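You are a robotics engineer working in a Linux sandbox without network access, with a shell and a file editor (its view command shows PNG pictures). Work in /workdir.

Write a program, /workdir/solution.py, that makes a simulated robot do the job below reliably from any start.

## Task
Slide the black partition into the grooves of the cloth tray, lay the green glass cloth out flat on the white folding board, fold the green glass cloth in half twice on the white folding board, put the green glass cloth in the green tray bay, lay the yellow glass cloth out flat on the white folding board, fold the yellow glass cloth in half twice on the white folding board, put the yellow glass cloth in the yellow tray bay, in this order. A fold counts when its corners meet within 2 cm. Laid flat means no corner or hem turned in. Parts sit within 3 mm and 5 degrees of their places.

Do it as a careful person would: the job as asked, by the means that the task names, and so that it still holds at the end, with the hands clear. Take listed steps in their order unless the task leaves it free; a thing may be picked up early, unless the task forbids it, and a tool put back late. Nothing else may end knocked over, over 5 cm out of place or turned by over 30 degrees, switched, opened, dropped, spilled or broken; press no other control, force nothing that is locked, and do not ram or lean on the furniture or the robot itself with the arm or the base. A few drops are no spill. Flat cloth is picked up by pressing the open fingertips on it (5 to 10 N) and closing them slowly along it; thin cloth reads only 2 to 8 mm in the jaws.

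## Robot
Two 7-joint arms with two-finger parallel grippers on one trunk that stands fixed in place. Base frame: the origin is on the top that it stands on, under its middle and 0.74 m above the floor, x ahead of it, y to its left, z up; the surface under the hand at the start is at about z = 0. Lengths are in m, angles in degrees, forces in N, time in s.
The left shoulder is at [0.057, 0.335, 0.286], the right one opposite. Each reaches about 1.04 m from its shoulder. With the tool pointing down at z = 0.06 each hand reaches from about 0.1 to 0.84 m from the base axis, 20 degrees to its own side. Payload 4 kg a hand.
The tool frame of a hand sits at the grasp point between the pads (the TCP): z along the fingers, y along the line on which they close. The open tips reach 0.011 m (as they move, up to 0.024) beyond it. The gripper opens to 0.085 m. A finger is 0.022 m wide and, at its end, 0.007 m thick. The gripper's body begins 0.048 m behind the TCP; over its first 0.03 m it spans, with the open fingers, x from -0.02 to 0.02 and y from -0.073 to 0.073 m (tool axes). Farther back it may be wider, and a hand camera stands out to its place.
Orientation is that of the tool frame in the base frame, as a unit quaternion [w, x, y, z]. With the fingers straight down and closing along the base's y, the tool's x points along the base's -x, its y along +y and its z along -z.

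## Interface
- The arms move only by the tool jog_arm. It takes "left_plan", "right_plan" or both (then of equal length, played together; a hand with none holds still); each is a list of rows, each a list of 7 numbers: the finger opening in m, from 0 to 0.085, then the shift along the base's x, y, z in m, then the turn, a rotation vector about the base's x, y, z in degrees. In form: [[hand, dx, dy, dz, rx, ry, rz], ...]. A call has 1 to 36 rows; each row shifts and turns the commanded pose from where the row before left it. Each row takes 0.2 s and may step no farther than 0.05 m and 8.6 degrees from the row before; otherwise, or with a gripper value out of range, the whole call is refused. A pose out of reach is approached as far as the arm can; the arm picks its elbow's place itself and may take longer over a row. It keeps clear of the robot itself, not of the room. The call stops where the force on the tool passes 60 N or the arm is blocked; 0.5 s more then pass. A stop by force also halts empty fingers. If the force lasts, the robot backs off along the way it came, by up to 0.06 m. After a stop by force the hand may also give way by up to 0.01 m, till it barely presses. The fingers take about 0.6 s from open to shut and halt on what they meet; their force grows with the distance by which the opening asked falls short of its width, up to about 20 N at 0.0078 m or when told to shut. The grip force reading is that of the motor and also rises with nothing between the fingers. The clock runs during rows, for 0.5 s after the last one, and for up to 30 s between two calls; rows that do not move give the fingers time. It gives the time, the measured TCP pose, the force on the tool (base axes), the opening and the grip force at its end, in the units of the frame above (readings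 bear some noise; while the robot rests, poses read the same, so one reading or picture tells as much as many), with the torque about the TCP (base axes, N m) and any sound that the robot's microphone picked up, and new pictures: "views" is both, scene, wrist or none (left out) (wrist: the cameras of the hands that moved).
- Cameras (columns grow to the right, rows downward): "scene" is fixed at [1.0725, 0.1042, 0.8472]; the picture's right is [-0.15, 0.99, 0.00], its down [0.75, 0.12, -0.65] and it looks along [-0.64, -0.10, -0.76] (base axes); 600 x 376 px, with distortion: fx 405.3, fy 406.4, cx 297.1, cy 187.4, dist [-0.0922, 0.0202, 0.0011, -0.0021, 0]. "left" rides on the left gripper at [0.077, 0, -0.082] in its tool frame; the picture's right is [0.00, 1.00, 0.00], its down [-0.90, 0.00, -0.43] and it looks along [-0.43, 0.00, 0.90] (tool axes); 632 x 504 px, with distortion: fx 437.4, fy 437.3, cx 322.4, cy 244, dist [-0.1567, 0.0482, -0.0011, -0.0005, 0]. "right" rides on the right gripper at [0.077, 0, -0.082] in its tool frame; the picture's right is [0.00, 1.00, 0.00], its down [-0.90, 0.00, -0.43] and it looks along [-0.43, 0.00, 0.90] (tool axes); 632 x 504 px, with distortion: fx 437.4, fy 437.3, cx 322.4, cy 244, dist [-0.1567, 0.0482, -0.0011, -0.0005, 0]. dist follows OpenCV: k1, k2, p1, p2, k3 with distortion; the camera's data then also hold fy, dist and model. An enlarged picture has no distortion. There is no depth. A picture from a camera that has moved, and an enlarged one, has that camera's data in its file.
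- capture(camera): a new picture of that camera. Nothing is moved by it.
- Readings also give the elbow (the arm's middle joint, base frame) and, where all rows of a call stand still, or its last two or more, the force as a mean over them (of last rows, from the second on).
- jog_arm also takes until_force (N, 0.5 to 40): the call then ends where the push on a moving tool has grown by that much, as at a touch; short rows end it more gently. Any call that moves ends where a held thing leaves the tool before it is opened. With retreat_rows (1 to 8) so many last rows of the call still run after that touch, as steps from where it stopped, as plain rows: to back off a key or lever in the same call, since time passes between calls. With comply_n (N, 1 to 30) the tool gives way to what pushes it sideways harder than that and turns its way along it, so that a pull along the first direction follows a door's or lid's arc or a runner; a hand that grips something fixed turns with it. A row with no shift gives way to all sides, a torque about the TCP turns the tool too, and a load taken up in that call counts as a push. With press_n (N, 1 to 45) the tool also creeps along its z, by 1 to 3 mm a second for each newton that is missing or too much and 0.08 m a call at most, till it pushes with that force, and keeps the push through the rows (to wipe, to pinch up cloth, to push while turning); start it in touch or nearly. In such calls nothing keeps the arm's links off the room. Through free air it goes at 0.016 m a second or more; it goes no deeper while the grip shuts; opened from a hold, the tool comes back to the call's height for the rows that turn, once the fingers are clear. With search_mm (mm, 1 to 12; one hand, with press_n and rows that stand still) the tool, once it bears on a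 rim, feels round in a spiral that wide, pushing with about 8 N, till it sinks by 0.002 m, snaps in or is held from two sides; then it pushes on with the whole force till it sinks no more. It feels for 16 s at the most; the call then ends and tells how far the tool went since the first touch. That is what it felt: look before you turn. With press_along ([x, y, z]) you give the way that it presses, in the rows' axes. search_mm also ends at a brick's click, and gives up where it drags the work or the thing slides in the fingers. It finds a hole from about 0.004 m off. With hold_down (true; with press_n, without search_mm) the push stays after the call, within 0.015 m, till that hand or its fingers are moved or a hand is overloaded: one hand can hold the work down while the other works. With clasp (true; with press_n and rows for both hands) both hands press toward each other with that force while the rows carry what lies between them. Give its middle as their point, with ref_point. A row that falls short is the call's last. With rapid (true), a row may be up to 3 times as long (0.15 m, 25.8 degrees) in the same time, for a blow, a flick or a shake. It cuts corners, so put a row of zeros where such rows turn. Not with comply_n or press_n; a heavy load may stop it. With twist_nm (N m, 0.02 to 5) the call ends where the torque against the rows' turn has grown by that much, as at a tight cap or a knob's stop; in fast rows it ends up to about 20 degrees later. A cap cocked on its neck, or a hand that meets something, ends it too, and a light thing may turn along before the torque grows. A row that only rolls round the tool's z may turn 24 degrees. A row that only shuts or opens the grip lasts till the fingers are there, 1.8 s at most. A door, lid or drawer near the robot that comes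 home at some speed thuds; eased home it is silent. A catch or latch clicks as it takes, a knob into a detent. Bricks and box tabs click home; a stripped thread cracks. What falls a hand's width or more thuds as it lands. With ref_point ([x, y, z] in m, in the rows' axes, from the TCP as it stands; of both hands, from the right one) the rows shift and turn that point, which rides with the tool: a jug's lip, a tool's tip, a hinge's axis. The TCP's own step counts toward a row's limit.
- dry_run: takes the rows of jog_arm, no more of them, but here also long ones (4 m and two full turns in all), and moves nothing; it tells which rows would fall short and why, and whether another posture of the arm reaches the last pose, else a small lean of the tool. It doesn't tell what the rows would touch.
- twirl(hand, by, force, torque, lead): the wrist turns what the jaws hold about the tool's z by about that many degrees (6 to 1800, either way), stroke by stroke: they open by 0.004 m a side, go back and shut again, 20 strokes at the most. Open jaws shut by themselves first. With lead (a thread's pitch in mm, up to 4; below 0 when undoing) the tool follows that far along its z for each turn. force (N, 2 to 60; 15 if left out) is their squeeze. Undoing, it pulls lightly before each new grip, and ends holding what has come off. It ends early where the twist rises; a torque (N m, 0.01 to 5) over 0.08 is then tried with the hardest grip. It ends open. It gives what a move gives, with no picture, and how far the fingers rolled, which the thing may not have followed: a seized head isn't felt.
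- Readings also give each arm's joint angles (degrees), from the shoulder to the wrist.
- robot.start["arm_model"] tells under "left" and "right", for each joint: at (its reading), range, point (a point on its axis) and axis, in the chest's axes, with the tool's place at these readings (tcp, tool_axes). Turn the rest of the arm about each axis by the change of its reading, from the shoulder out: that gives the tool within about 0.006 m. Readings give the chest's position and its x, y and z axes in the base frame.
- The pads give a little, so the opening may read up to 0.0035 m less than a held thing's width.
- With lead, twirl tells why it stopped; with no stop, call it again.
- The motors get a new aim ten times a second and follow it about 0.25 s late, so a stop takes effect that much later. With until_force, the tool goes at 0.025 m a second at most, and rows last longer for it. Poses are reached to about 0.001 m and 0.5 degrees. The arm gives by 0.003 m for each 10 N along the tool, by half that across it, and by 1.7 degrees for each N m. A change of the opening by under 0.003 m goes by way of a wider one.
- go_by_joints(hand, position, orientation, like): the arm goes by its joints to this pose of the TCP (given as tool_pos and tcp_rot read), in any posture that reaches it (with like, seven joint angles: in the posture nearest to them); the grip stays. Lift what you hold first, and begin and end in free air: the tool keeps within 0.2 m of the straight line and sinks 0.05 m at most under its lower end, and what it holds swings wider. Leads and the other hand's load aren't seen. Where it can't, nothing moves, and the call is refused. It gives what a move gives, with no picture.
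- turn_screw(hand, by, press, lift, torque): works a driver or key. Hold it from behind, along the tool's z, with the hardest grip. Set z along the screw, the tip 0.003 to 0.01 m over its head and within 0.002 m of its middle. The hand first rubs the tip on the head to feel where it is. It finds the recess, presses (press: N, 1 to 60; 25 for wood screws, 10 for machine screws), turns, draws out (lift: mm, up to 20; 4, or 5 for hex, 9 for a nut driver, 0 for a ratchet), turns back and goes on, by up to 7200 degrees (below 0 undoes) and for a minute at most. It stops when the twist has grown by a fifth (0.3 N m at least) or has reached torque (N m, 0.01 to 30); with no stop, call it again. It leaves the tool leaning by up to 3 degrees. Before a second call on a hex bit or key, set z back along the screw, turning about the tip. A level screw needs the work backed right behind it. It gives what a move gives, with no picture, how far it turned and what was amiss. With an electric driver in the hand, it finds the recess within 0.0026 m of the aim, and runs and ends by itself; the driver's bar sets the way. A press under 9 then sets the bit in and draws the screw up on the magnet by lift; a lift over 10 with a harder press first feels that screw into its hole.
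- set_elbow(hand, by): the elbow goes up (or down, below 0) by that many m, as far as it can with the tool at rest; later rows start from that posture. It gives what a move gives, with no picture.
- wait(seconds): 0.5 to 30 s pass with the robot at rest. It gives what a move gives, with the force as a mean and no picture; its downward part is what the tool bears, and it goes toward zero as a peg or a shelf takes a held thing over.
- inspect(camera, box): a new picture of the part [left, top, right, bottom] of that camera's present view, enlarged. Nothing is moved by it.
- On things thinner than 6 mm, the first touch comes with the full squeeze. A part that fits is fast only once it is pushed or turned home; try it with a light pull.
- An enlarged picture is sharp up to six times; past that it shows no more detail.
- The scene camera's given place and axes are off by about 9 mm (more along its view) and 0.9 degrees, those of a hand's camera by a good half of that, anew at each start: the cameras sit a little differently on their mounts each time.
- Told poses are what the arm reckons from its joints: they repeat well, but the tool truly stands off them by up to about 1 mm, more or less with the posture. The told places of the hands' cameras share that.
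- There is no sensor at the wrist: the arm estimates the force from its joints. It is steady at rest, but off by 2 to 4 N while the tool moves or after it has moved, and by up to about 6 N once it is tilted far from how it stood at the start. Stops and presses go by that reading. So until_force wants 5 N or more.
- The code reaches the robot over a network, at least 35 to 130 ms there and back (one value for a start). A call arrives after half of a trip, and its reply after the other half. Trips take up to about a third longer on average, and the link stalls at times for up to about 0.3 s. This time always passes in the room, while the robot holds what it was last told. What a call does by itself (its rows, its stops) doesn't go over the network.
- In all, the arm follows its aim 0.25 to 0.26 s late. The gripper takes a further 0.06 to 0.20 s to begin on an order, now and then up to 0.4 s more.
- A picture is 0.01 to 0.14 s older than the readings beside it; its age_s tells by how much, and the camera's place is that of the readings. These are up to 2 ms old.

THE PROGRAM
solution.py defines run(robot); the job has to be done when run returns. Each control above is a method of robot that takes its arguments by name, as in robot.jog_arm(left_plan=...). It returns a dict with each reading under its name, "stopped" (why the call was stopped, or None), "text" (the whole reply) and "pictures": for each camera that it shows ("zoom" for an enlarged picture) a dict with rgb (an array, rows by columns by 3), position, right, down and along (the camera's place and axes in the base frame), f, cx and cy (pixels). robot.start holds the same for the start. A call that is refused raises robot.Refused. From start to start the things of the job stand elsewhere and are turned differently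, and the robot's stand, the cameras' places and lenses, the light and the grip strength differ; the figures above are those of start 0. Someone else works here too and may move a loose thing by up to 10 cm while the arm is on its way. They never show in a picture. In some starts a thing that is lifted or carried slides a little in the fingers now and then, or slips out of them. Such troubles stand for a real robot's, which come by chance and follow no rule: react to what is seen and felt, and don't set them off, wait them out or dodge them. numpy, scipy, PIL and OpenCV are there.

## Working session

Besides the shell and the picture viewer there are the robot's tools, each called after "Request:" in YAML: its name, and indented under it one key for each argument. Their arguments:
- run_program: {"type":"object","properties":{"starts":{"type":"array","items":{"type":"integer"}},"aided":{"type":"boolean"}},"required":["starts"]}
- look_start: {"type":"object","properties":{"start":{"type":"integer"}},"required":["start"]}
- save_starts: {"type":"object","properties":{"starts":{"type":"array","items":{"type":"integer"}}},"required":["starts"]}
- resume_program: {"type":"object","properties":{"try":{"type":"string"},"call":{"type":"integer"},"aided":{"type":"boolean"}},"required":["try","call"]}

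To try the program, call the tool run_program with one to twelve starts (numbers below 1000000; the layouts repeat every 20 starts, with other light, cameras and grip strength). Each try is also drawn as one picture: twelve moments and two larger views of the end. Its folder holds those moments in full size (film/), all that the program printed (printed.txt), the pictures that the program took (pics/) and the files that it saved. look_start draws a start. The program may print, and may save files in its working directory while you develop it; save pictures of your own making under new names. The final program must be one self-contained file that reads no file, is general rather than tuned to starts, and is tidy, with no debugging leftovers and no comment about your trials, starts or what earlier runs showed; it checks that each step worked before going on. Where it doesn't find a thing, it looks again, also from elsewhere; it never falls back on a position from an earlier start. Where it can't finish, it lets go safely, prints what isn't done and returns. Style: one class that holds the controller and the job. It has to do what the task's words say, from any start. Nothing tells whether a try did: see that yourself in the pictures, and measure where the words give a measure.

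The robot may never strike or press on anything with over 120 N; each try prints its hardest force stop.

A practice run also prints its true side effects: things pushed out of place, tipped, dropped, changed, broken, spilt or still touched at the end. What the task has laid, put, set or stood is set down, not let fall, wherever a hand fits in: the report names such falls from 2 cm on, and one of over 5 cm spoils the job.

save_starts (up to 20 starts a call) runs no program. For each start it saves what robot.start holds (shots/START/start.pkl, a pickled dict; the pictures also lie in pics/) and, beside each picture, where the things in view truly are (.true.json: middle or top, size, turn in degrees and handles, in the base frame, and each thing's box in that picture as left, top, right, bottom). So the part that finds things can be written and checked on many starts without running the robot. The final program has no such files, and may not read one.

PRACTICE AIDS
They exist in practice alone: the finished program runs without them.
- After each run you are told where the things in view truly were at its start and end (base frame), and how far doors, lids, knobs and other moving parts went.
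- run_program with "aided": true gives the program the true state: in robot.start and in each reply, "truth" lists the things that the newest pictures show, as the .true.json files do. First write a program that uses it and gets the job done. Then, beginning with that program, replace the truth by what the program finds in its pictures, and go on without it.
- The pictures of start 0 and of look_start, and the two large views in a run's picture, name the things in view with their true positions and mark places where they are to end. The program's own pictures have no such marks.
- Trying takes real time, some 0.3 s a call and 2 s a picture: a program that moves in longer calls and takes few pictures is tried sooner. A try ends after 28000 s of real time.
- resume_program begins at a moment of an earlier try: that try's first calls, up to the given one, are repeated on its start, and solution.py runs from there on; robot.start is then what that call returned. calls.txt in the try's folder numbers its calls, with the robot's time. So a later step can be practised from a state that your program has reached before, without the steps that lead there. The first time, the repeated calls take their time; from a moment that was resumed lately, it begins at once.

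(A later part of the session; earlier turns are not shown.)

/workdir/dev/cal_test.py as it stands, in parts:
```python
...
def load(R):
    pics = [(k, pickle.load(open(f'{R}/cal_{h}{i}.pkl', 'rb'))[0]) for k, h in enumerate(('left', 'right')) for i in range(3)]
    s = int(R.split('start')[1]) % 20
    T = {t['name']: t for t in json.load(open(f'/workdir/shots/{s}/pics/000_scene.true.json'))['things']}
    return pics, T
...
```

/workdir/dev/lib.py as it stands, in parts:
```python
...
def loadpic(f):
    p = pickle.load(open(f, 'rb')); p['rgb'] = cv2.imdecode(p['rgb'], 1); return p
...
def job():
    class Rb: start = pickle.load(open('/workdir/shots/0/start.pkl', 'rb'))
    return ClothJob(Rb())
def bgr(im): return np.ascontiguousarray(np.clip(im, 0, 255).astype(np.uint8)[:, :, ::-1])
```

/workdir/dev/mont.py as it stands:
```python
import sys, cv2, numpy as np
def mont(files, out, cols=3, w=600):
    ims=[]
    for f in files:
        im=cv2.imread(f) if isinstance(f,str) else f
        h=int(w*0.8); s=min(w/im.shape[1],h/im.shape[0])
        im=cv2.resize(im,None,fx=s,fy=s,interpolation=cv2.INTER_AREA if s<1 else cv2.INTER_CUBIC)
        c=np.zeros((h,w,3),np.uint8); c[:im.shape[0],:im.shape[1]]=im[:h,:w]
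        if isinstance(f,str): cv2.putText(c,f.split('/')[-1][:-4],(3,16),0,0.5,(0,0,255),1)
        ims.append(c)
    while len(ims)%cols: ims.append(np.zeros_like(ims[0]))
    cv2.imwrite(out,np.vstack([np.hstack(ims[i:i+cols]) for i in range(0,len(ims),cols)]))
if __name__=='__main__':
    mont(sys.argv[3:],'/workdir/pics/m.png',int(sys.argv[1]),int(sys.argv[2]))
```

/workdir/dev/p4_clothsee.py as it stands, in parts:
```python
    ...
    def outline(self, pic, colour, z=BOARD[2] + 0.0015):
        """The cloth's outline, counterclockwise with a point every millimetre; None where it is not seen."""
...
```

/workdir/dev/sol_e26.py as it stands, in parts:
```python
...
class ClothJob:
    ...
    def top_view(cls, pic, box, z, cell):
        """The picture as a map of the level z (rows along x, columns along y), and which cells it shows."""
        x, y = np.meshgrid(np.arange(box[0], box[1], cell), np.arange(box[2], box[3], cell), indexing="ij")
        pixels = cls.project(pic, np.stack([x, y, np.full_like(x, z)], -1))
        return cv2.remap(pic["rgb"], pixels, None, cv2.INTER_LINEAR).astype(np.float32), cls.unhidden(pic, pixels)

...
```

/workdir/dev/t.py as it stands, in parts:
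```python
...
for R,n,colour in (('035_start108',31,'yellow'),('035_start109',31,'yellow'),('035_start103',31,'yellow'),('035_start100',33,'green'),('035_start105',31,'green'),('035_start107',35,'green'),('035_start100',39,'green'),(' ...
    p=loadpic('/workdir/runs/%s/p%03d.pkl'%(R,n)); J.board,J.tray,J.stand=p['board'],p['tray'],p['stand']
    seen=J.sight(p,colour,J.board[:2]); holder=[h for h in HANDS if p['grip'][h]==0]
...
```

```bash
cd /workdir/dev; cat hooks.py; echo ----; cat build.sh rb.sh show.sh says.sh; echo ----; cat e27.py; cat pl.py; ls /workdir /workdir/dev | head -150
```

```text
import time, pickle, traceback
np.set_printoptions(precision=4, suppress=True, linewidth=220)
class Cap(BaseException): pass
class Dev(ClothJob):
    cap = 400; colour = 'green'
    def __init__(s, robot):
        outer = s
        class R:
            def __getattr__(_, n):
                v = getattr(robot, n)
                if not callable(v) or n == 'Refused': return v
                def call(**kw):
                    r = v(**kw)
                    if r.get('truth'): outer.truth = r['truth']; outer.known.update({t['name']: t for t in r['truth']})
                    if n in ('go_by_joints', 'set_elbow'): outer.log('STRAIGHTEN', n[:3], kw['hand'][0]); outer.log('joints', np.int32(outer.now[kw['hand'] + '_joint angles']), '->', np.int32(r[kw['hand'] + '_joint angles']), r['clock'])
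                    return r
                return call
        s.known = {t['name']: t for t in robot.start.get('truth') or []}
        super().__init__(R()); s.t0 = time.time(); s.f = open('log.txt', 'w'); s.npic = 0; s.truth = robot.start.get('truth')
    def log(s, *a): print('[%.0f t=%.1f]' % (time.time() - s.t0, s.now['clock']), *a, file=s.f, flush=True)
    def say(s, *a): s.log('SAY', *a)
    def jog(s, plans, **kw):
        if s.now['clock'] > s.cap and not any(s.load.values()): raise Cap()
        ok = super().jog(plans, **kw)
        extra = [l for l in s.now['text'].split('\n') if not l.startswith(('left_', 'right_', 'clock', 'chest', 'left joints', 'right joints', 'stops so far'))]
        if extra: s.log('NOTE', extra)
        s.log('  jog', len(next(iter(plans.values()))), {k: v for k, v in kw.items()}, *[(h[0], np.round(s.where(h), 3).tolist(), 'F', s.now[h + '_ft_force'], 'o', s.now[h + '_opening'], 'j', np.int32(s.now[h + '_joint angles']).tolist(), 'el', np.round(s.now[h + '_elbow'], 2).tolist()) for h in plans])
        return ok
    def keep(s, pic):
        s.npic += 1; s.log('  pic', s.npic, pic['camera'])
        pickle.dump(dict(pic, rgb=cv2.imencode('.png', pic['rgb'])[1], truth=s.truth, poses={h: s.where(h) for h in HANDS}, grip=dict(s.grip), clock=s.now['clock'], board=s.board, tray=s.tray, stand=s.stand), open('p%03d.pkl' % s.npic, 'wb'))
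        return pic
    def picture(s, camera): return s.keep(super().picture(camera))
    def close_up(s, frame, size): return s.keep(super().close_up(frame, size))
    def thing(s, name): return next((x for n, x in s.known.items() if n.startswith(name)), {})
    def cloth(s, colour): return np.array(s.thing(colour + ' glass').get('own_corners', np.zeros((4, 3))))
    def index(s):
        G = np.array([[0.607, -0.248, 0.311], [0.609, -0.178, 0.338], [0.601, -0.212, 0.342], [0.593, -0.241, 0.347], [0.584, -0.223, 0.319], [0.482, -0.175, 0.215], [0.576, -0.194, 0.321], [0.607, -0.227, 0.359], [0.581, -0.248, 0.372], [0.536, -0.244, 0.285], [0.563, -0.243, 0.297], [0.604, -0.205, 0.33], [0.614, -0.227, 0.35], [0.617, -0.251, 0.359], [0.588, -0.19, 0.328], [0.563, -0.236, 0.372], [0.497, -0.204, 0.239], [0.48, -0.259, 0.272], [0.604, -0.222, 0.323], [0.546, -0.236, 0.279]])
        return int(np.argmin(np.linalg.norm(G[:, :2] - s.thing('green glass')['centre'][:2], axis=1)))
    def tag(s, name): s.log('TAG', name, s.npic)
    def note(s, name): s.close_up(s.board, (0.6, 0.7)); s.tag(name)
    def fit(s, model, guess, spread, spans):
        x, share = ClothJob.fit(model, guess, spread, spans); s.log('fit', x, round(share, 2)); return x, share
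    def calibrate(s):
        ok = super().calibrate()
        if s.known and s.board is not None: s.say('calib', ok, 'board', np.round((s.board[:2] - s.thing('white')['top'][:2]) * 1000, 1), 'tray', np.round((s.tray[:2] - s.thing('cloth tray')['centre'][:2]) * 1000, 1), 'edge', s.edge and round(s.edge, 3))
        return ok
    def find_partition(s):
        p = super().find_partition(); s.say('plate', p.frame, 'standing' if p.standing else 'tilt %.0f' % p.tilt, round(p.share, 2), s.thing('partition').get('centre')); return p
    def fit_partition(s):
        ok = super().fit_partition(); s.say('partition', ok, s.thing('partition').get('centre')); return ok
    def slide_in(s, shift):
        ok = super().slide_in(shift); s.say('slid', ok, s.now['left_opening']); return ok
    def sight(s, pic, colour, centre):
        s.tag('look'); s.last_seen = seen = super().sight(pic, colour, centre); return seen
    def agreement(s, hand, place, seen):
        a = super().agreement(hand, place, seen); s.log('agreement', hand, round(a, 2)); s.tag('hover')
        if a < 0.6: s.say('low agreement', round(a, 2))
        return a
    def pinch(s, spots, seen, *a):
        ok = super().pinch(spots, seen, *a); s.say('pinch' if ok else 'MISS', *['%s%.1f' % (h[0], 1000 * s.now[h + '_opening']) for h in spots]); return ok
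    def lopsidedness(s, *a):
        r = super().lopsidedness(*a); s.tag('ridge'); s.say('lop %.0f' % (r * 1000)); return r
    def open_out(s, holder, seen, tail, least):
        s.say('tail d%.0f m%.2f a%.0f' % (1000 * np.linalg.norm(tail.tip - s.tips(holder)[:2]), tail.merit, tail.angle), (tail.lengths * 1000).astype(int)); return super().open_out(holder, seen, tail, least)
    def can_join(s, holder, spot):
        r = super().can_join(holder, spot); s.say('join' if r else 'NOJOIN', np.int32(1000 * s.within(s.board, spot.place))); return r
    def lay_with_neighbour(s, holder, seen, single):
        if single: s.say('apex?', [(int(1000 * np.linalg.norm(c.tip - s.tips(holder)[:2])), round(c.merit, 1)) for c in seen.corners if c.merit > 0.1])
        return super().lay_with_neighbour(holder, seen, single)
    def hem_odds(s, seen, a, b):
        r = super().hem_odds(seen, a, b)
        if r > 0.02: s.log('odds', np.int32(1000 * s.within(s.board, a.tip)), np.int32(1000 * s.within(s.board, b.tip)), round(r, 2))
        return r
    def lay_by_corners(s, sense): s.say('lay', sense); return super().lay_by_corners(sense)
    def drag(s, seen, sense): s.say('drag', sense); return super().drag(seen, sense)
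    def find_cloth(s, colour):
        seen = super().find_cloth(colour); t = s.thing(colour + ' glass'); out = ['%s %.2f/%s' % (colour[0], seen.cover, t.get('lies_open'))]
        if seen.cover > 0.8:
            tips, short, sides = s.square(seen); out += [np.round(sides * 1000).astype(int), np.round(short * 1000).astype(int), np.round(s.sharpness(seen), 1)]
            if t: out += ['in', [int(1000 * cv2.pointPolygonTest(seen.ring.astype(np.float32), tuple(map(float, q)), True)) for q in (min(s.cloth(colour)[:, :2], key=lambda q: np.linalg.norm(q - tip)) for tip in tips)]]
        s.say(*out); return seen
    def gaps(s, name, seen=None):
        c = s.cloth(s.colour); d = np.linalg.norm(c[:, None] - c[None], axis=2); ext = np.round(s.extent(seen) * 1000).astype(int) if seen else ''
        if name == 'fold1':
            k = 1 + int(np.argmin(d[0, 1:])); r = [i for i in range(1, 4) if i != k]
            pairs = [sorted(p, key=lambda i: c[i, 2]) for p in ((0, k), r)]
            s.say(name, ext, [np.round((c[b] - c[a]) * 1000).astype(int).tolist() for a, b in pairs])
        else:
            c = c[np.argsort(c[:, 2])]; s.say(name, ext, 'max %.0f' % (d.max() * 1000), np.round((c - c.mean(0)) * 1000).astype(int).tolist())
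    def fold_twice(s, seen): s.gaps('fold1', seen); return super().fold_twice(seen)
    def turn_to_tray(s, seen): s.gaps('fold2', seen); return super().turn_to_tray(seen)
    def slide_into_bay(s, seen):
        s.gaps('turned', seen); ok = super().slide_into_bay(seen)
        if ok: s.view('left', s.at(s.tray, s.bay(seen.colour), 0), 0.3, 5); s.tag('look'); s.gaps('bay')
        return ok
def guarded(s, body):
    try: body(s); s.say('END')
    except Cap: s.say('CAP')
    except Exception as e: s.say('ERROR', repr(e)); s.log(traceback.format_exc())
def probe(s, name, cams=(), size=(0.5, 0.5)):
    s.close_up((*s.at(s.board, 0.03, 0), s.board[2]), size); s.tag('hung')
    for c in cams: s.picture(c); s.tag('hung')
    c = s.cloth(s.colour); loc = np.c_[s.within(s.board, c), c[:, 2]]
    s.say('P', name, ' '.join('%d:(%.0f %.0f %.0f)' % (k, *(1000 * q)) for k, q in enumerate(loc)), '|', *['%s(%.0f %.0f %.0f)o%.1f' % (h[0], *1000 * s.within(s.board, s.tips(h)), 1000 * s.tips(h)[2], 1000 * s.now[h + '_opening']) for h in HANDS if s.tips(h)[2] < 0.225])
Dev.probe = probe
----
#!/bin/bash
cd /workdir; cat dev/p[0-9]_*.py dev/hooks.py dev/$1.py > solution.py; python3 -m py_compile solution.py; date
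#!/bin/bash
cd /workdir; cat dev/p[0-9]_*.py dev/hooks.py dev/resume_state.py dev/$1.py > solution.py; python3 -m py_compile solution.py; date
#!/bin/bash
cd /workdir/dev; date; R=$(ls /workdir/runs | tail -1); grep -E "SAY|NOTE|STRAI|Error|line " /workdir/runs/$R/log.txt | cut -c1-200; python3 tags2.py ${1:-6} ${2:-330} hung,look ${3:-0} 9999 $R
#!/bin/bash
# usage: says.sh runnum [t0 [t1]]
for d in $(ls -d /workdir/runs/$1_start* | sort -V); do echo -n "== ${d##*start}: "; awk -v a=${2:-0} -v b=${3:-99999} '/ SAY | NOTE |STRAIGHTEN/{t=$2; sub(/t=/,"",t); sub(/\]/,"",t); if (t+0>=a && t+0<=b) {$1="";$2=int(t); print}}' $d/log.txt | grep -v "changed by as much" | sed 's/ SAY//; s/hand out of reach, approached as far as the arm can//; s/; the commanded pose is now the measured one//; s/  */ /g' | cut -c1-170 | tr '\n' ';'; echo; done
----
class V(Dev):
    variant = 0; spreaded = False
    def first_grasp(s, seen, skip):
        if s.variant == 3 and not s.spreaded:
            s.spreaded = True; c = seen.corners[0]; leg = int(c.lengths.argmax()); n = s.way(s.heading(c.legs[leg]) + (90, -90)[leg])
            spot = s.spot('right', c.tip + 0.025 * c.legs[leg] + 0.017 * n, n)
            if s.land({'right': spot}, 0.012, seen):
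                s.press({'right': n * 0.0365}, np.linspace(0.012, 0.085, 7)[1:], 5); s.lift(['right'], 0.05); s.find_cloth(seen.colour)
        return super().first_grasp(seen, skip)
    def lay_with_neighbour(s, holder, seen, single):
        if s.variant == 2 and not single and not s.spreaded:
            s.spreaded = True; s.lies_free = lambda c: (s.__dict__.pop('once', None) is None and False); s.nfree = 0
            def lf(c):
                s.nfree += 1
                return ClothJob.lies_free(c) if s.nfree > 2 else False
            s.lies_free = lf
            return False
        return super().lay_with_neighbour(holder, seen, single)
    def store(s, colour):
        s.park(); s.follow_tray()
        def go():
            seen = s.find_cloth(colour); s.gaps('fold2', seen); ok = s.hang_into_bay(seen)
            if ok: s.view('left', s.at(s.tray, s.bay(colour), 0), 0.3, 5); s.tag('look'); s.gaps('bay')
            return ok
        s.persist(go, 3, 'bay')
    def hang_over(s, start, turn):
        s.close_up(s.board, (0.5, 0.6)); s.tag('hung'); return super().hang_over(start, turn)
def body(s):
    i = s.index() % 12
    colour, s.variant = (('green', 0), ('yellow', 1), ('yellow', 2), ('green', 0), ('yellow', 1), ('yellow', 3))[i % 6]
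    s.fold_tilt = (30, 15)[i // 6 % 2]
    s.say('variant', i, colour, s.variant, s.fold_tilt)
    s.persist(s.calibrate, 2, 'calib')
    s.persist(s.fit_partition, 4, 'partition')
    s.do_cloth(colour)
def run(robot):
    s = V(robot); s.cap = 380; guarded(s, body)
"""usage: pl.py run t0 t1 : compact jog lines"""
import sys,re
R='/workdir/runs/'+sys.argv[1]; a,b=float(sys.argv[2]),float(sys.argv[3])
for l in open(R+'/log.txt'):
    m=re.match(r'\[\d+ t=([\d.]+)\]\s+(.*)',l)
    if not m or not a<=float(m[1])<=b: continue
    t,s=m[1],m[2]
    if s.startswith('jog'):
        hs=re.findall(r"\('(\w)', \[(.*?)\], 'F', \[(.*?)\], 'o', ([\d.e-]+)",s)
        print(t,s.split('(')[0].replace("'",''),*['%s[%s] F%s o%.1f'%(h,' '.join('%.0f'%(float(v)*(1000 if i<3 else 1)) for i,v in enumerate(p.split(','))),F.split(',')[2],1000*float(o)) for h,p,F,o in hs])
    elif s.startswith(('SAY','NOTE')): print(t,s[:150])
/workdir:
__pycache__
dev
pics
runs
shots
solution.py
start0

/workdir/dev:
base.py
build.sh
cal_test.py
cs.py
ds.py
ds_033_035.pkl
e1.py
e10.py
e11.py
e12.py
e13.py
e14.py
e15.py
e16.py
e17.py
e18.py
e19.py
e2.py
e20.py
e21.py
e22.py
e23.py
e24.py
e25.py
e26.py
e27.py
e3.py
e4.py
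e5.py
e6.py
e7.py
e8.py
e9.py
feat.pkl
feat.py
fold_view.py
h.py
heaps.py
hooks.py
kin.py
last.sh
lib.py
merit.py
mont.py
old033
old_p5.txt
old_p6_035.txt
p0_head.py
p1_motion.py
p2_see.py
p3_part.py
p4_clothsee.py
p5_clothmove.py
p6_flat.py
p7_fold.py
p8_job.py
pick.py
pinches.py
pl.py
r1.py
r2.py
r3.py
r4.py
r5.py
r6.py
r7.py
rb.sh
resume_state.py
says.sh
show.sh
sl.sh
sol_e26.py
state.py
t.py
t1.py
t2.py
t3.py
t4.py
t5.py
tags.py
tags2.py
v.sh
vis.py
```

```bash
cd /workdir/dev; ls /workdir/runs | tail -12; cat lib.py tags2.py | head -80; cat resume_state.py | cut -c1-200; for r in 040 041 042 043 045 046; do grep -hE "SAY P (flat|fold1|strip|fold2|round|bay|stamped)" /workdir/runs/${r}_*/log.txt | cut -c1-130 | sed "s/^/$r /"; done
```

```text
038_start127
038_start128
038_start129
038_start130
038_start131
040_start130
041_start130
042_start130
043_start130
044_start130
045_start130
046_start130
import pickle, glob, json, sys, os
import numpy as np, cv2
sys.path.insert(0, '/workdir/dev')
from mont import mont
np.set_printoptions(precision=4, suppress=True, linewidth=220)
exec(''.join(open(f).read() for f in sorted(glob.glob('/workdir/dev/p[0-9]_*.py'))))
def loadpic(f):
    p = pickle.load(open(f, 'rb')); p['rgb'] = cv2.imdecode(p['rgb'], 1); return p
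def truth0(R):
    s = int(R.rstrip('/').split('start')[1]) % 20
    return {t['name']: t for t in json.load(open(f'/workdir/shots/{s}/pics/000_scene.true.json'))['things']}
def job():
    class Rb: start = pickle.load(open('/workdir/shots/0/start.pkl', 'rb'))
    return ClothJob(Rb())
def bgr(im): return np.ascontiguousarray(np.clip(im, 0, 255).astype(np.uint8)[:, :, ::-1])
"""usage: tags2.py cols width tags t0 t1 runs...   top views for 'look' with true corners (size = height), raw pictures for the rest"""
from lib import *
J = job(); ims = []
cols, w, tags, t0, t1 = int(sys.argv[1]), int(sys.argv[2]), sys.argv[3].split(','), float(sys.argv[4]), float(sys.argv[5])
for R in sys.argv[6:]:
    R = '/workdir/runs/' + R
    for l in open(R + '/log.txt'):
        if ' TAG ' not in l: continue
        name, n = l.split()[-2:]
        t = float(l.split('t=')[1].split(']')[0])
        if name not in tags or not t0 <= t <= t1: continue
        p = loadpic(R + '/p%03d.pkl' % int(n))
        if name.startswith('look'):
            J.board, J.tray = p['board'], p['tray']
            c = p['board'][:2] if p['camera'] == 'scene' else p['position'][:2] + J.way(p['poses'][p['camera']][3]) * p['position'][2] * 0.33
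            box = (c[0] - 0.2, c[0] + 0.2, c[1] - 0.25, c[1] + 0.25); im = bgr(J.top_view(p, box, 0.005, 0.001)[0])
            px = lambda q: (int((q[1] - box[2]) * 1000), int((q[0] - box[0]) * 1000))
            for t in p['truth'] or []:
                for k, q in enumerate(t.get('own_corners', [])):
                    cv2.circle(im, px(q), 5, (255, 0, 255), 2); cv2.putText(im, str(k), (px(q)[0] + 6, px(q)[1]), 0, 0.6, (255, 0, 255), 2)
        else:
            im = bgr(p['rgb'])
        cv2.putText(im, '%s:%s t%.0f' % (R.split('start')[1], n, p['clock']), (3, 22), 0, 0.7, (0, 0, 255), 2); ims.append(im)
mont(ims, '/workdir/pics/m.png', cols, w)
def resumed(robot, cls=None):
    robot.start.setdefault('arm_model', {'left': {'point': [[0.06, 0.33, -0.1283], [0.0574, 0.3347, 0.0], [0.1523, 0.3936, 0.1784], [0.2476, 0.4419, 0.3598], [0.401, 0.316, 0.2959], [0.4802, 0.2543, 0
    robot.start['pictures'] = robot.capture(camera='scene')['pictures']
    s = (cls or Dev)(robot); s.mount = {h: np.array(v) for h, v in {'left': [0.003225861719089489, 0.0011895971689189853, 0.008824508130366823, -0.001500686749846192, -0.0009256982896733956, -0.001208
    s.stand = np.array([0.26933104918090467, 0.12951390078682162, -0.12915165422079827]); s.edge = 0.213; s.cap = 1e9; s.log('edge', s.edge)
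    for h in HANDS:
        if s.grip[h] < 0.012: s.grip[h] = 0.0
    return s
040 [7 t=231.8] SAY P flat 0:(149 -132 6) 1:(134 144 7) 2:(-148 137 6) 3:(-128 -135 6) |
040 [228 t=276.6] SAY P fold1 0:(67 -156 6) 1:(85 123 12) 2:(88 127 9) 3:(63 -144 6) |
040 [547 t=332.6] SAY P fold2 0:(91 44 10) 1:(71 40 6) 2:(90 36 6) 3:(82 32 8) |
041 [398 t=350.5] SAY P fold2 0:(78 67 7) 1:(71 46 6) 2:(83 32 6) 3:(76 50 7) |
042 [210 t=289.2] SAY P fold1 0:(88 -144 8) 1:(80 136 12) 2:(85 137 7) 3:(80 -138 6) | l(-98 88 217)o84.8
042 [254 t=313.1] SAY P fold2 0:(88 -144 8) 1:(80 136 12) 2:(85 137 7) 3:(80 -138 6) |
043 [7 t=231.9] SAY P flat 0:(149 -132 6) 1:(134 144 7) 2:(-148 137 6) 3:(-128 -135 6) |
043 [135 t=265.4] SAY P fold1 0:(136 -148 6) 1:(133 132 12) 2:(135 139 8) 3:(132 -135 6) |
043 [401 t=314.6] SAY P fold2 0:(144 2 14) 1:(125 22 6) 2:(152 13 6) 3:(142 -9 10) |
043 [449 t=327.8] SAY P round 0:(-49 -42 13) 1:(-25 -28 6) 2:(-40 -52 6) 3:(-59 -37 10) |
043 [581 t=352.9] SAY P bay 0:(-48 260 12) 1:(-45 251 5) 2:(-56 232 5) 3:(-69 254 9) |
045 [97 t=274.4] SAY P fold1 0:(137 -146 7) 1:(131 134 12) 2:(135 138 8) 3:(132 -135 6) | r(20 -310 39)o85.2
046 [44 t=242.9] SAY P flat 0:(133 -136 6) 1:(130 138 8) 2:(-147 122 6) 3:(-139 -146 11) |
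046 [171 t=276.9] SAY P fold1 0:(140 -144 8) 1:(135 136 10) 2:(139 135 8) 3:(131 -139 6) |
046 [227 t=303.8] SAY P strip 0:(140 -144 8) 1:(135 136 10) 2:(139 135 8) 3:(131 -139 6) |
046 [405 t=349.3] SAY P fold2 0:(135 -22 14) 1:(128 -15 6) 2:(133 -20 6) 3:(133 -34 10) |
046 [447 t=368.1] SAY P stamped 0:(130 -20 16) 1:(128 -14 6) 2:(133 -20 6) 3:(130 -33 11) |
```

```bash
cd /workdir/dev; grep -E "TAG|SAY" /workdir/runs/043_start130/log.txt | cut -c1-150 | sed -n 1,80p; python3 - <<'E'
from lib import *
import json
t=json.load(open('/workdir/shots/0/pics/000_scene.true.json'))
for x in t['things']:
    if 'glass' in x['name']: print(x)
print({k:v for k,v in t.items() if k!='things'})
E
```

```text
[5 t=231.9] TAG look 2
[5 t=231.9] SAY y 0.99/1.0 [270 276 272 274] [1 1 1 3] [0.6 1.  1.  1. ] in [-4, -4, -4, -1]
[7 t=231.9] TAG hung 3
[7 t=231.9] SAY P flat 0:(149 -132 6) 1:(134 144 7) 2:(-148 137 6) 3:(-128 -135 6) |
[7 t=231.9] SAY spots [ -6.4 134.9] [   8.2 -120.7]
[13 t=235.0] TAG hover 4
[14 t=235.0] TAG hover 5
[48 t=242.8] SAY pinch l2.4 r2.4
[55 t=243.8] TAG hung 6
[57 t=243.8] TAG hung 7
[59 t=243.8] TAG hung 8
[59 t=243.8] SAY P ridge 0:(115 -133 6) 1:(95 146 8) 2:(-111 136 6) 3:(-86 -134 6) | l(-6 135 52)o2.4 r(9 -120 52)o2.4
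[70 t=246.0] TAG hung 9
[70 t=246.0] SAY P up 0:(10 -140 42) 1:(-1 138 45) 2:(-2 145 45) 3:(-2 -126 48) | l(-6 135 166)o2.4 r(8 -121 164)o2.4
[79 t=247.8] TAG hung 10
[79 t=247.8] SAY P turned 0:(120 -148 42) 1:(118 130 45) 2:(115 138 45) 3:(110 -133 49) | l(130 129 164)o2.4 r(130 -128 164)o2.4
[107 t=252.4] TAG hung 11
[107 t=252.4] SAY P laid 0:(136 -148 6) 1:(133 132 12) 2:(134 138 8) 3:(132 -135 6) | l(15 129 13)o2.4 r(15 -129 13)o2.4
[130 t=263.8] TAG look 13
[134 t=265.4] TAG look 14
[134 t=265.4] SAY y 0.50/0.54
[135 t=265.4] TAG hung 15
[135 t=265.4] SAY P fold1 0:(136 -148 6) 1:(133 132 12) 2:(135 139 8) 3:(132 -135 6) |
[135 t=265.4] SAY spots [127.4  -5.8] [16.4 -6.1]
[147 t=273.6] TAG hover 16
[148 t=273.6] TAG hover 17
[228 t=286.2] SAY pinch l3.2 r4.4
[242 t=287.2] TAG hung 18
[244 t=287.2] TAG hung 19
[247 t=287.2] TAG hung 20
[247 t=287.2] SAY P ridge 0:(125 -112 6) 1:(151 86 12) 2:(152 93 8) 3:(122 -101 6) | l(126 -5 53)o3.2 r(18 -6 54)o4.4
[270 t=289.5] TAG hung 21
[270 t=289.5] SAY P up 0:(123 -47 55) 1:(145 43 75) 2:(148 13 49) 3:(123 -27 64) | l(126 -6 166)o3.2 r(17 -6 168)o4.4
[311 t=293.2] TAG hung 22
[311 t=293.2] SAY P turned 0:(159 -3 52) 1:(91 22 77) 2:(104 16 51) 3:(145 -11 60) | l(129 -5 168)o3.2 r(131 -115 166)o4.1
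[361 t=298.1] TAG hung 23
[361 t=298.1] SAY P laid 0:(151 -2 12) 1:(125 22 6) 2:(153 12 6) 3:(143 -10 10) | l(29 -5 16)o2.7 r(30 -115 15)o4.1
[396 t=312.8] TAG look 25
[399 t=314.6] TAG look 26
[400 t=314.6] SAY y 0.27/0.3
[401 t=314.6] TAG hung 27
[401 t=314.6] SAY P fold2 0:(144 2 14) 1:(125 22 6) 2:(152 13 6) 3:(142 -9 10) |
[401 t=314.6] SAY fold2 [156 157] max 36 [[-16, 15, -3], [11, 6, -3], [1, -16, 1], [3, -5, 5]]
[407 t=318.4] TAG hover 28
[447 t=327.8] TAG look 30
[447 t=327.8] SAY y 0.27/0.31
[449 t=327.8] TAG hung 31
[449 t=327.8] SAY P round 0:(-49 -42 13) 1:(-25 -28 6) 2:(-40 -52 6) 3:(-59 -37 10) |
[455 t=332.0] TAG hover 32
[491 t=339.5] SAY pinch l4.1
[493 t=339.5] TAG hung 33
[495 t=339.5] TAG hung 34
[495 t=339.5] SAY P scooped 0:(-28 -29 13) 1:(-15 -23 6) 2:(-28 -48 6) 3:(-44 -30 10) | l(-80 78 24)o4.1
[497 t=339.5] TAG hung 35
[530 t=344.2] TAG hung 36
[533 t=344.2] TAG hung 37
[533 t=344.2] SAY P y-50 0:(-47 167 16) 1:(-42 166 6) 2:(-54 141 6) 3:(-67 162 10) | l(-110 261 57)o4.1
[535 t=344.2] TAG hung 38
[547 t=346.0] TAG hung 39
[550 t=346.0] TAG hung 40
[550 t=346.0] SAY P y20 0:(-48 234 11) 1:(-45 226 5) 2:(-54 216 24) 3:(-69 229 11) | l(-109 330 36)o4.1
[552 t=346.0] TAG hung 41
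[564 t=347.5] TAG hung 42
[566 t=347.5] TAG hung 43
[566 t=347.5] SAY P y52 0:(-47 261 13) 1:(-45 252 5) 2:(-55 232 5) 3:(-69 255 9) | l(-108 363 17)o4.1
[569 t=347.5] TAG hung 44
[580 t=352.9] TAG hung 45
[581 t=352.9] TAG hung 46
[581 t=352.9] SAY P bay 0:(-48 260 12) 1:(-45 251 5) 2:(-56 232 5) 3:(-69 254 9) |
[582 t=352.9] TAG hung 47
[582 t=352.9] SAY END
{'name': 'green glass cloth', 'centre': [0.607, -0.248, 0.016], 'corners': [[0.526, -0.239, 0.001], [0.597, -0.372, 0.004], [0.715, -0.244, 0.001], [0.619, -0.149, 0.002]], 'top_z': 0.058, 'own_corners': [[0.598, -0.269, 0.001], [0.715, -0.244, 0.001], [0.599, -0.246, 0.003], [0.593, -0.234, 0.003]], 'lies_open': 0.36, 'box': [142, 231, 230, 303]}
{'name': 'yellow glass cloth', 'centre': [0.311, -0.198, 0.014], 'corners': [[0.23, -0.135, 0.001], [0.24, -0.27, 0.009], [0.328, -0.278, 0.018], [0.407, -0.156, 0.023]], 'top_z': 0.053, 'own_corners': [[0.235, -0.152, 0.003], [0.354, -0.139, 0.001], [0.225, -0.219, 0.001], [0.23, -0.135, 0.001]], 'lies_open': 0.29, 'box': [210, 146, 267, 201]}
{'time_s': 0.0}
```

```bash
cd /workdir/dev; python3 - <<'E'
from lib import *
J=job(); ims=[]
for R,ns in (('043_start130',(14,18,19,20,21,22,23,26,30,33,34,47)),):
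    for n in ns:
        p=loadpic('/workdir/runs/%s/p%03d.pkl'%(R,n))
        if n in (14,26,30):
            J.board=p['board']; ring=None; J.tray=p['tray']
            ring=J.outline(p,'yellow'); c=(ring.min(0)+ring.max(0))/2; r=0.17 if n==14 else 0.1
            box=(c[0]-r,c[0]+r,c[1]-r*1.2,c[1]+r*1.2); im=J.top_view(p,box,0.008,0.0004)[0]
            im=bgr((im-60)*1.5)
        else: im=bgr(p['rgb'])
        cv2.putText(im,str(n),(3,22),0,0.7,(0,0,255),2); ims.append(im)
mont(ims,'/workdir/pics/m.png',4,480)
E
```

```text
(no output)
```

View /workdir/pics/m.png

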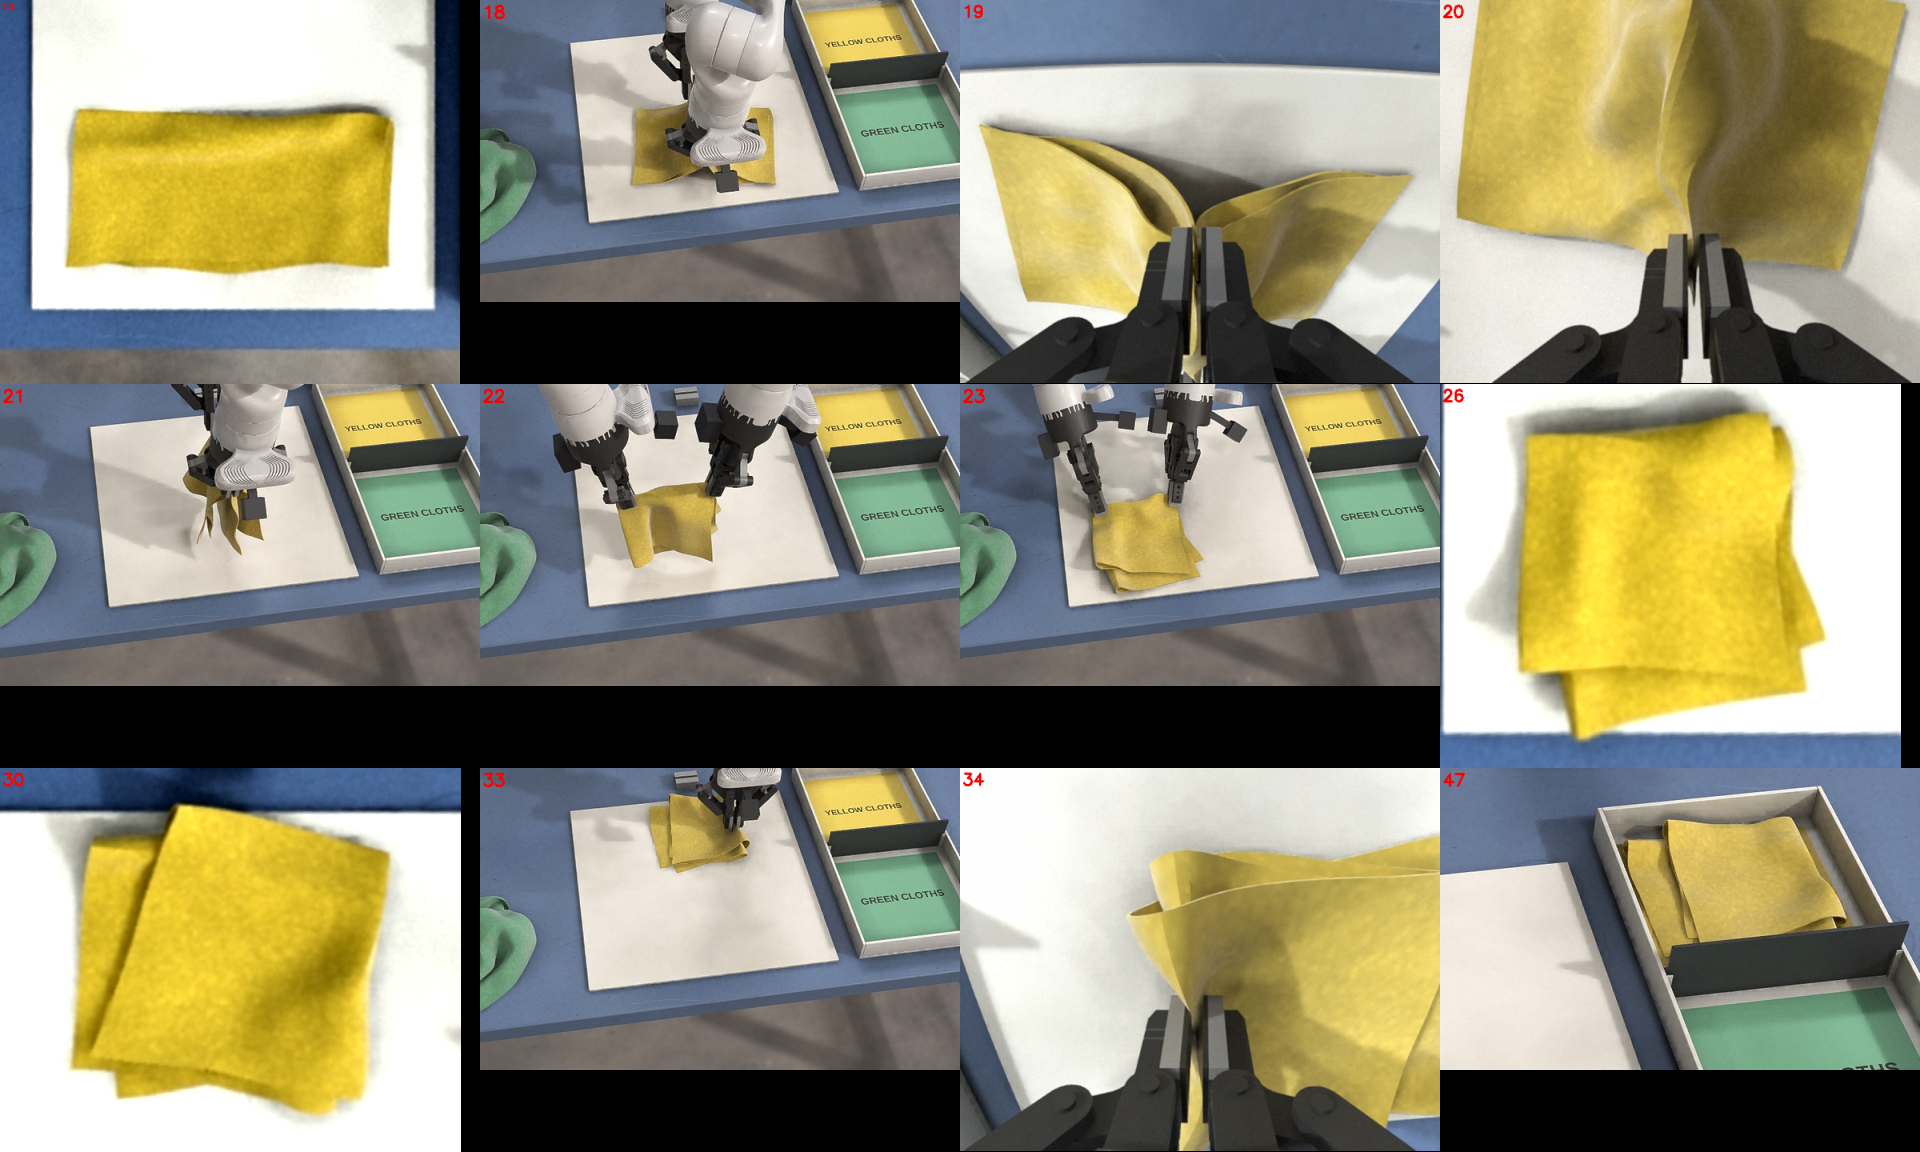

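```bash
cd /workdir/dev; ./says.sh 038 80 | sed 's/joints[^;]*;//g'; for d in /workdir/runs/038_start*; do tail -1 $d/log.txt | cut -c1-40; done
```

```text
== 120:  82 slid True 0.003; 88 partition True [0.52, 0.417, 0.034]; 91 g 0.33/0.36; 101 pinch r2.2; 113 tail d319 m0.98 a85 [126 114]; 113 join [ 102 -112]; 124 pinch l3.0; 141 STRAIGHTEN set l; 144 apex? [(229, np.float64(1.0)), (295, np.float64(0.4))]; 144 join [-37 -28]; 153 MISS l1.1; 163 g 0.66/0.68; 179 MISS l2.2 r1.1; 187 g 0.69/0.7; 202 pinch l1.9 r2.2; 202 lay -1; 221 g 0.94/0.96 [272 269 226 258] [1 7 1 1] [0.7 0.4 0. 0.7] in [-3, 0, 29, -2]; 232 pinch l2.2 r1.9; 232 lay -1; 250 STRAIGHTEN set r; 254 g 0.94/0.97 [274 275 262 260] [3 1 2 9] [0.5 1. 0.9 0. ] in [-2, -2, -2, -3]; 254 drag -1.0; 265 g 0.99/1.0 [272 279 270 275] [5 0 3 1] [0.6 1. 0.8 0.2] in [-3, -1, -1, -3]; 277 MISS l2.2 r0.0; 288 g 0.99/1.0 [272 276 266 272] [7 0 4 2] [0. 1. 0.4 1. ] in [-3, -2, -3, -3]; 288 drag 1; 300 g 0.98/0.98 [274 279 265 272] [5 1 4 2] [0.5 1. 0.7 1. ] in [-3, -2, -3, -3]; 311 pinch l2.2 r2.2; 312 lop 1; 312 lop 7; 326 g 0.50/0.54; 326 fold1 [148 282] [[-9, 0, 2], [1, -1, 1]]; 344 pinch l2.2 r2.2; 345 lop 4; 345 lop 10; 365 STRAIGHTEN go_ r; 370 g 0.32/0.34; 372 g 0.32/0.34; 380 CAP;
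== 121:  81 slid True 0.0029; 88 partition True [0.52, 0.415, 0.034]; 91 y 0.29/0.3; 101 pinch r2.5; 112 tail d243 m0.89 a95 [ 87 186]; 130 NOTE ['stopped in row 2 (left hand): the held thing left the tool']; 130 MISS l0.0; 141 y 0.35/0.39; 150 pinch r3.6; 160 tail d229 m0.28 a98 [33 99]; 178 pinch l2.9; 191 tail d261 m0.29 a108 [81 36]; 200 STRAIGHTEN go_ l; 211 pinch r2.2; 223 tail d297 m0.81 a94 [48 51]; 231 y 0.39/0.44; 245 pinch r6.1; 255 tail d189 m0.55 a87 [141 18]; 274 pinch l2.5; 287 tail d257 m0.46 a71 [93 51]; 298 STRAIGHTEN set l; 312 pinch r2.5; 325 tail d330 m0.96 a84 [87 99]; 325 join [120 -61]; 341 pinch l2.5; 358 STRAIGHTEN set l; 362 apex? [(320, np.float64(1.0)), (72, np.float64(0.7)), (200, np.float64(0.2))]; 362 join [ -6 -23]; 376 pinch l3.2; 376 lay -1; 390 CAP;
== 122:  85 slid True 0.0028; 92 partition True [0.52, 0.415, 0.034]; 96 STRAIGHTEN set l; 98 y 0.29/0.3; 115 pinch r2.4; 126 tail d236 m0.94 a93 [ 99 150]; 137 STRAIGHTEN set r; 152 pinch l2.4; 165 tail d273 m0.74 a77 [105 141]; 165 join [61 19]; 177 pinch r3.2; 195 STRAIGHTEN set r; 197 apex? [(223, np.float64(0.7)), (196, np.float64(0.5)), (256, np.float64(0.2))]; 197 join [-48 42]; 208 MISS r0.0; 216 y 0.61/0.62; 229 MISS l0.0 r2.4; 239 y 0.68/0.68; 250 MISS l0.0; 257 y 0.72/0.74; 268 pinch l3.6; 280 tail d225 m0.79 a80 [117 51]; 297 pinch r3.2; 308 tail d294 m0.98 a85 [147 84]; 308 join [81 -1]; 319 pinch l2.4; 334 apex? [(231, np.float64(0.8)), (272, np.float64(0.8)), (167, np.float64(0.8)), (197, np.float64(0.7)), (39, np.float64(0.5)), (107, np.float64(0.5)), (235, np.float6; 334 join [19 29]; 349 pinch l2.0; 349 lay -1; 366 STRAIGHTEN set r; 370 y 0.90/0.93 [275 278 226 229] [3 5 1 3] [1. 0.7 1. 0. ] in [-4, -3, -1, 18]; 387 MISS l1.5 r2.8; 390 CAP;
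== 123:  82 slid True 0.0029; 89 partition True [0.52, 0.415, 0.034]; 92 g 0.34/0.36; 102 pinch r2.0; 114 tail d253 m0.46 a76 [129 27]; 135 pinch l3.3; 147 join [ 0 -19]; 162 pinch r2.4; 162 lay -1; 181 STRAIGHTEN set r; 184 g 0.45/0.48; 199 pinch r2.9; 211 tail d328 m0.57 a73 [114 108]; 211 join [117 -80]; 225 pinch l2.9; 242 STRAIGHTEN set l; 246 apex? [(320, np.float64(0.9)), (234, np.float64(0.9)), (254, np.float64(0.4)), (45, np.float64(0.3))]; 246 join [20 17]; 256 pinch l2.4; 256 lay -1; 274 g 0.88/0.89 [270 271 266 218] [1 0 0 1] [1. 0.7 0.9 0.9] in [-1, -4, -2, -1]; 290 pinch l2.9 r2.9; 290 lay -1; 309 g 0.92/0.94 [277 277 279 229] [1 0 1 5] [1. 0.7 0.9 0.9] in [-1, -4, -1, 0]; 324 pinch l2.4 r2.0; 324 lay -1; 343 g 0.97/0.99 [273 264 272 276] [1 0 2 5] [0.9 0.7 0.5 0.5] in [-2, -3, -1, -1]; 354 pinch l2.4 r2.4; 354 lop 2; 354 lop 2; 368 g 0.51/0.54; 368 fold1 [147 288] [[-1, -12, 0], [3, 3, 1]]; 380 CAP;
== 124:  84 slid True 0.0029; 90 partition True [0.52, 0.415, 0.034]; 93 y 0.29/0.3; 103 pinch r3.6; 114 join [-27 -9]; 129 pinch l3.6; 129 lay -1; 148 y 0.64/0.67; 160 pinch l1.9 r3.6; 160 lay -1; 179 y 0.67/0.7; 196 pinch l2.4 r2.9; 196 lay -1; 214 y 0.64/0.67; 231 pinch l2.4 r2.4; 231 lay 1; 249 y 0.96/0.98 [270 259 275 266] [3 2 0 3] [0.5 1. 0.9 0.7] in [-1, -1, -3, -2]; 249 drag -1; 261 y 0.98/1.0 [271 270 278 269] [1 2 1 4] [0.7 1. 0.9 0.6] in [-1, -1, -3, -2]; 272 pinch l2.4 r2.4; 273 lop 3; 273 lop 1; 288 STRAIGHTEN go_ r; 293 y 0.49/0.52; 293 fold1 [144 286] [[-2, 10, 9], [-2, 2, 5]]; 313 pinch l4.3 r3.6; 314 lop 2; 314 lop 3; 333 y 0.26/0.28; 340 y 0.26/0.28; 340 fold2 [141 158] max 26 [[6, 11, -3], [-3, -10, -3], [4, -12, -2], [-6, 11, 6]]; 354 pinch l4.1; 371 bay max 237 [[102, -78, -2], [7, -83, -2], [-37, 76, 2], [-71, 84, 4]]; 371 END;
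== 125:  88 slid True 0.0029; 95 partition True [0.42, 0.466, 0.034]; 98 STRAIGHTEN set l; 100 STRAIGHTEN go_ l; 104 y 0.28/0.3; 117 y 0.32/0.33; 128 pinch r3.2; 140 tail d105 m0.36 a83 [12 51]; 150 STRAIGHTEN set r; 153 low agreement 0.6; 160 pinch l2.3; 172 tail d229 m0.74 a90 [36 33]; 182 STRAIGHTEN go_ l; 199 pinch r2.3; 211 tail d299 m0.73 a77 [123 69]; 211 join [ 84 -152]; 222 pinch l2.3; 239 STRAIGHTEN set l; 241 apex? [(293, np.float64(0.6)), (28, np.float64(0.2)), (15, np.float64(0.2))]; 249 STRAIGHTEN go_ r; 256 y 0.51/0.56; 270 pinch r3.2; 282 tail d276 m0.06 a64 [21 81]; 292 STRAIGHTEN set r; 305 pinch l4.9; 317 tail d303 m0.72 a91 [33 45]; 326 STRAIGHTEN set l; 335 pinch r2.3; 349 NOJOIN [ 26 -168]; 349 tail d311 m0.00 a36 [54 69]; 359 STRAIGHTEN set r; 361 y 0.35/0.39; 378 pinch r2.3; 391 tail d244 m0.99 a86 [72 87]; 394 CAP;
== 126:  87 slid True 0.0032; 94 partition True [0.47, 0.465, 0.034]; 98 g 0.33/0.36; 114 pinch r2.4; 126 join [ 27 -118]; 140 pinch l2.9; 140 lay -1; 161 g 0.36/0.4; 176 pinch l2.4; 188 join [-35 -60]; 202 pinch r3.5; 202 lay -1; 223 g 0.99/1.0 [270 277 273 277] [5 0 2 0] [0.8 0. 1. 1. ] in [-3, 0, -2, -3]; 223 drag -1; 235 g 0.99/1.0 [269 275 272 281] [4 1 3 1] [0.8 0.8 1. 1. ] in [-3, 0, -2, -3]; 246 pinch l2.4 r2.4; 247 lop 3; 247 lop 1; 261 STRAIGHTEN go_ r; 266 g 0.51/0.53; 266 fold1 [143 283] [[5, 2, 3], [-2, 1, 2]]; 283 pinch l3.5 r2.9; 284 lop 4; 284 lop 6; 302 g 0.25/0.26; 308 g 0.24/0.26; 308 fold2 [142 142] max 16 [[-9, 4, 0], [5, -4, 0], [0, 1, 0], [3, -2, 1]]; 324 pinch l4.0; 340 bay max 35 [[-6, -9, -3], [-14, 17, 0], [9, -9, 0], [11, 1, 1]]; 340 END;
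== 127:  84 slid True 0.0029; 91 partition True [0.521, 0.414, 0.034]; 94 y 0.29/0.3; 104 pinch r2.9; 115 join [-11 -28]; 126 pinch l2.4; 126 lay -1; 147 y 0.54/0.56; 163 pinch l2.0 r3.3; 163 lay 1; 179 y 0.52/0.55; 196 pinch l2.0 r2.0; 196 lay -1; 214 y 0.58/0.61; 230 pinch l2.9 r2.0; 230 lay -1; 252 y 0.67/0.7; 268 pinch l2.9 r4.8; 268 lay -1; 288 y 0.67/0.71; 304 pinch l3.5 r2.0; 304 lay 1; 323 y 0.94/0.96 [269 252 265 277] [4 1 0 2] [0.8 0.7 0.5 0.8] in [-1, -2, -4, -3]; 323 drag -1; 335 y 0.97/1.0 [266 261 275 279] [4 1 1 2] [0.8 0.7 0.7 0.8] in [0, -2, -4, -3]; 335 drag 1; 348 y 0.98/1.0 [272 267 273 277] [3 0 1 2] [0.9 0.8 0.7 0.8] in [-1, -2, -3, -3]; 363 pinch l2.9 r2.0; 364 lop 3; 364 lop 3; 378 y 0.48/0.52; 378 fold1 [136 288] [[-8, -19, 7], [-8, -9, 2]]; 382 CAP;
== 128:  84 slid True 0.0027; 90 partition True [0.521, 0.415, 0.034]; 94 y 0.28/0.3; 108 pinch r3.2; 119 tail d192 m1.00 a87 [ 87 138]; 127 STRAIGHTEN go_ r; 143 pinch l2.7; 153 tail d342 m0.00 a52 [42 63]; 168 pinch r2.4; 182 tail d327 m0.85 a82 [54 93]; 182 join [125 -85]; 197 pinch l3.2; 213 STRAIGHTEN set l; 216 apex? [(315, np.float64(0.3)), (283, np.float64(0.2))]; 224 STRAIGHTEN set r; 226 y 0.26/0.31; 237 pinch r4.4; 247 tail d141 m0.15 a110 [15 27]; 263 pinch l4.4; 275 tail d267 m0.55 a79 [ 72 123]; 283 STRAIGHTEN go_ l; 295 pinch r2.4; 308 tail d319 m0.80 a81 [78 48]; 308 join [115 -84]; 324 pinch l2.4; 343 apex? [(195, np.float64(0.9)), (259, np.float64(0.2))]; 343 join [44 0]; 353 pinch l3.2; 353 lay -1; 371 STRAIGHTEN set r; 374 y 0.50/0.55; 380 CAP;
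== 129: 
== 130:  83 slid True 0.0027; 91 partition True [0.47, 0.416, 0.034]; 94 STRAIGHTEN set l; 96 y 0.28/0.3; 111 pinch r3.6; 122 join [-16 -27]; 132 pinch l2.4; 132 lay -1; 153 y 0.87/0.91 [234 270 255 278] [1 2 2 1] [0.6 0.7 0.9 1. ] in [-4, -3, -2, -3]; 166 pinch l2.0 r3.2; 166 lay -1; 186 y 0.95/0.99 [273 249 260 272] [1 1 5 1] [0.6 0.9 0.2 0.9] in [-4, -4, 0, -1]; 186 drag -1.0; 197 y 0.98/1.0 [270 273 269 275] [1 0 0 3] [0.7 0.9 1. 1. ] in [-4, -4, -3, -2]; 210 pinch l2.0 r2.7; 210 lay -1; 230 y 0.99/1.0 [271 275 272 274] [1 2 1 3] [0.6 1. 0.9 1. ] in [-4, -5, -4, -1]; 241 pinch l2.4 r2.4; 242 lop 4; 242 lop 3; 255 y 0.49/0.54; 255 fold1 [141 285] [[7, -10, 1], [-4, -5, 3]]; 268 pinch l2.4 r2.0; 269 lop 3; 269 lop 1; 287 STRAIGHTEN go_ r; 292 y 0.30/0.34; 294 y 0.30/0.34; 312 pinch r3.6; 326 join [ 64 -112]; 337 pinch l2.4; 337 lay -1; 356 STRAIGHTEN go_ r; 361 y 0.38/0.44; 373 pinch r2.0; 385 tail d338 m0.45 a77 [ 69 117]; 385 join [ 122 -110]; 395 pinch l2.0; 412 apex? [(236, np.float64(0.9)), (237, np.float64(0.4)), (298, np.float64(0.4)), (300, np.float64(0.2))]; 412 join [-43 -38]; 422 pinch l2.0; 422 lay -1; 435 CAP;
== 131:  95 slid True 0.0028; 102 partition True [0.519, 0.465, 0.034]; 106 y 0.29/0.3; 121 y 0.29/0.3; 132 pinch r2.0; 143 join [-25 -17]; 158 pinch l2.4; 158 lay -1; 179 STRAIGHTEN go_ r; 187 y 0.97/1.0 [275 275 245 276] [1 1 1 0] [0. 0.9 1. 0.8] in [-6, -3, -2, 5]; 187 drag -1.0; 201 y 0.98/1.0 [272 275 254 277] [2 1 3 6] [0. 0.9 0.9 0.2] in [-6, -3, -1, 11]; 201 drag -1; 214 y 0.98/1.0 [273 275 268 275] [ 2 1 2 14] [0.7 0.9 0.9 0. ] in [-6, -3, -1, 8]; 225 pinch l2.4 r1.6; 225 lay 1; 242 y 0.99/1.0 [274 275 270 278] [3 1 2 3] [0.9 0.9 0.9 1. ] in [-7, -4, -1, -2]; 258 pinch l2.4 r2.8; 259 lop 2; 259 lop 3; 272 y 0.49/0.54; 272 fold1 [144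 285] [[5, -4, 3], [0, 0, 5]]; 289 pinch l6.0 r2.0; 290 lop 2; 290 lop 5; 310 y 0.24/0.27; 317 y 0.24/0.27; 317 fold2 [137 143] max 20 [[-12, 4, -3], [3, -10, -2], [5, 10, 3], [6, -4, 3]]; 332 pinch l2.0; 341 y 0.24/0.28; 341 fold2 [141 143] max 40 [[-3, 7, -8], [13, -6, -7], [13, -3, 6], [-23, 2, 8]]; 351 pinch l3.6; 369 bay max 68 [[-24, 12, -2], [25, -35, -2], [0, 6, -2], [-1, 15, 7]]; 369 END;
[1134 t=380.1] SAY CAP
[1300 t=390.0] SAY CAP
[1196 t=390.4] SAY CAP
[1229 t=380.4] SAY CAP
[1272 t=371.8] SAY END
[1311 t=394.6] SAY CAP
[1048 t=340.7] SAY END
[1281 t=382.5] SAY CAP
[1355 t=380.9] SAY CAP

[1436 t=435.6] SAY CAP
[1080 t=369.4] SAY END
```

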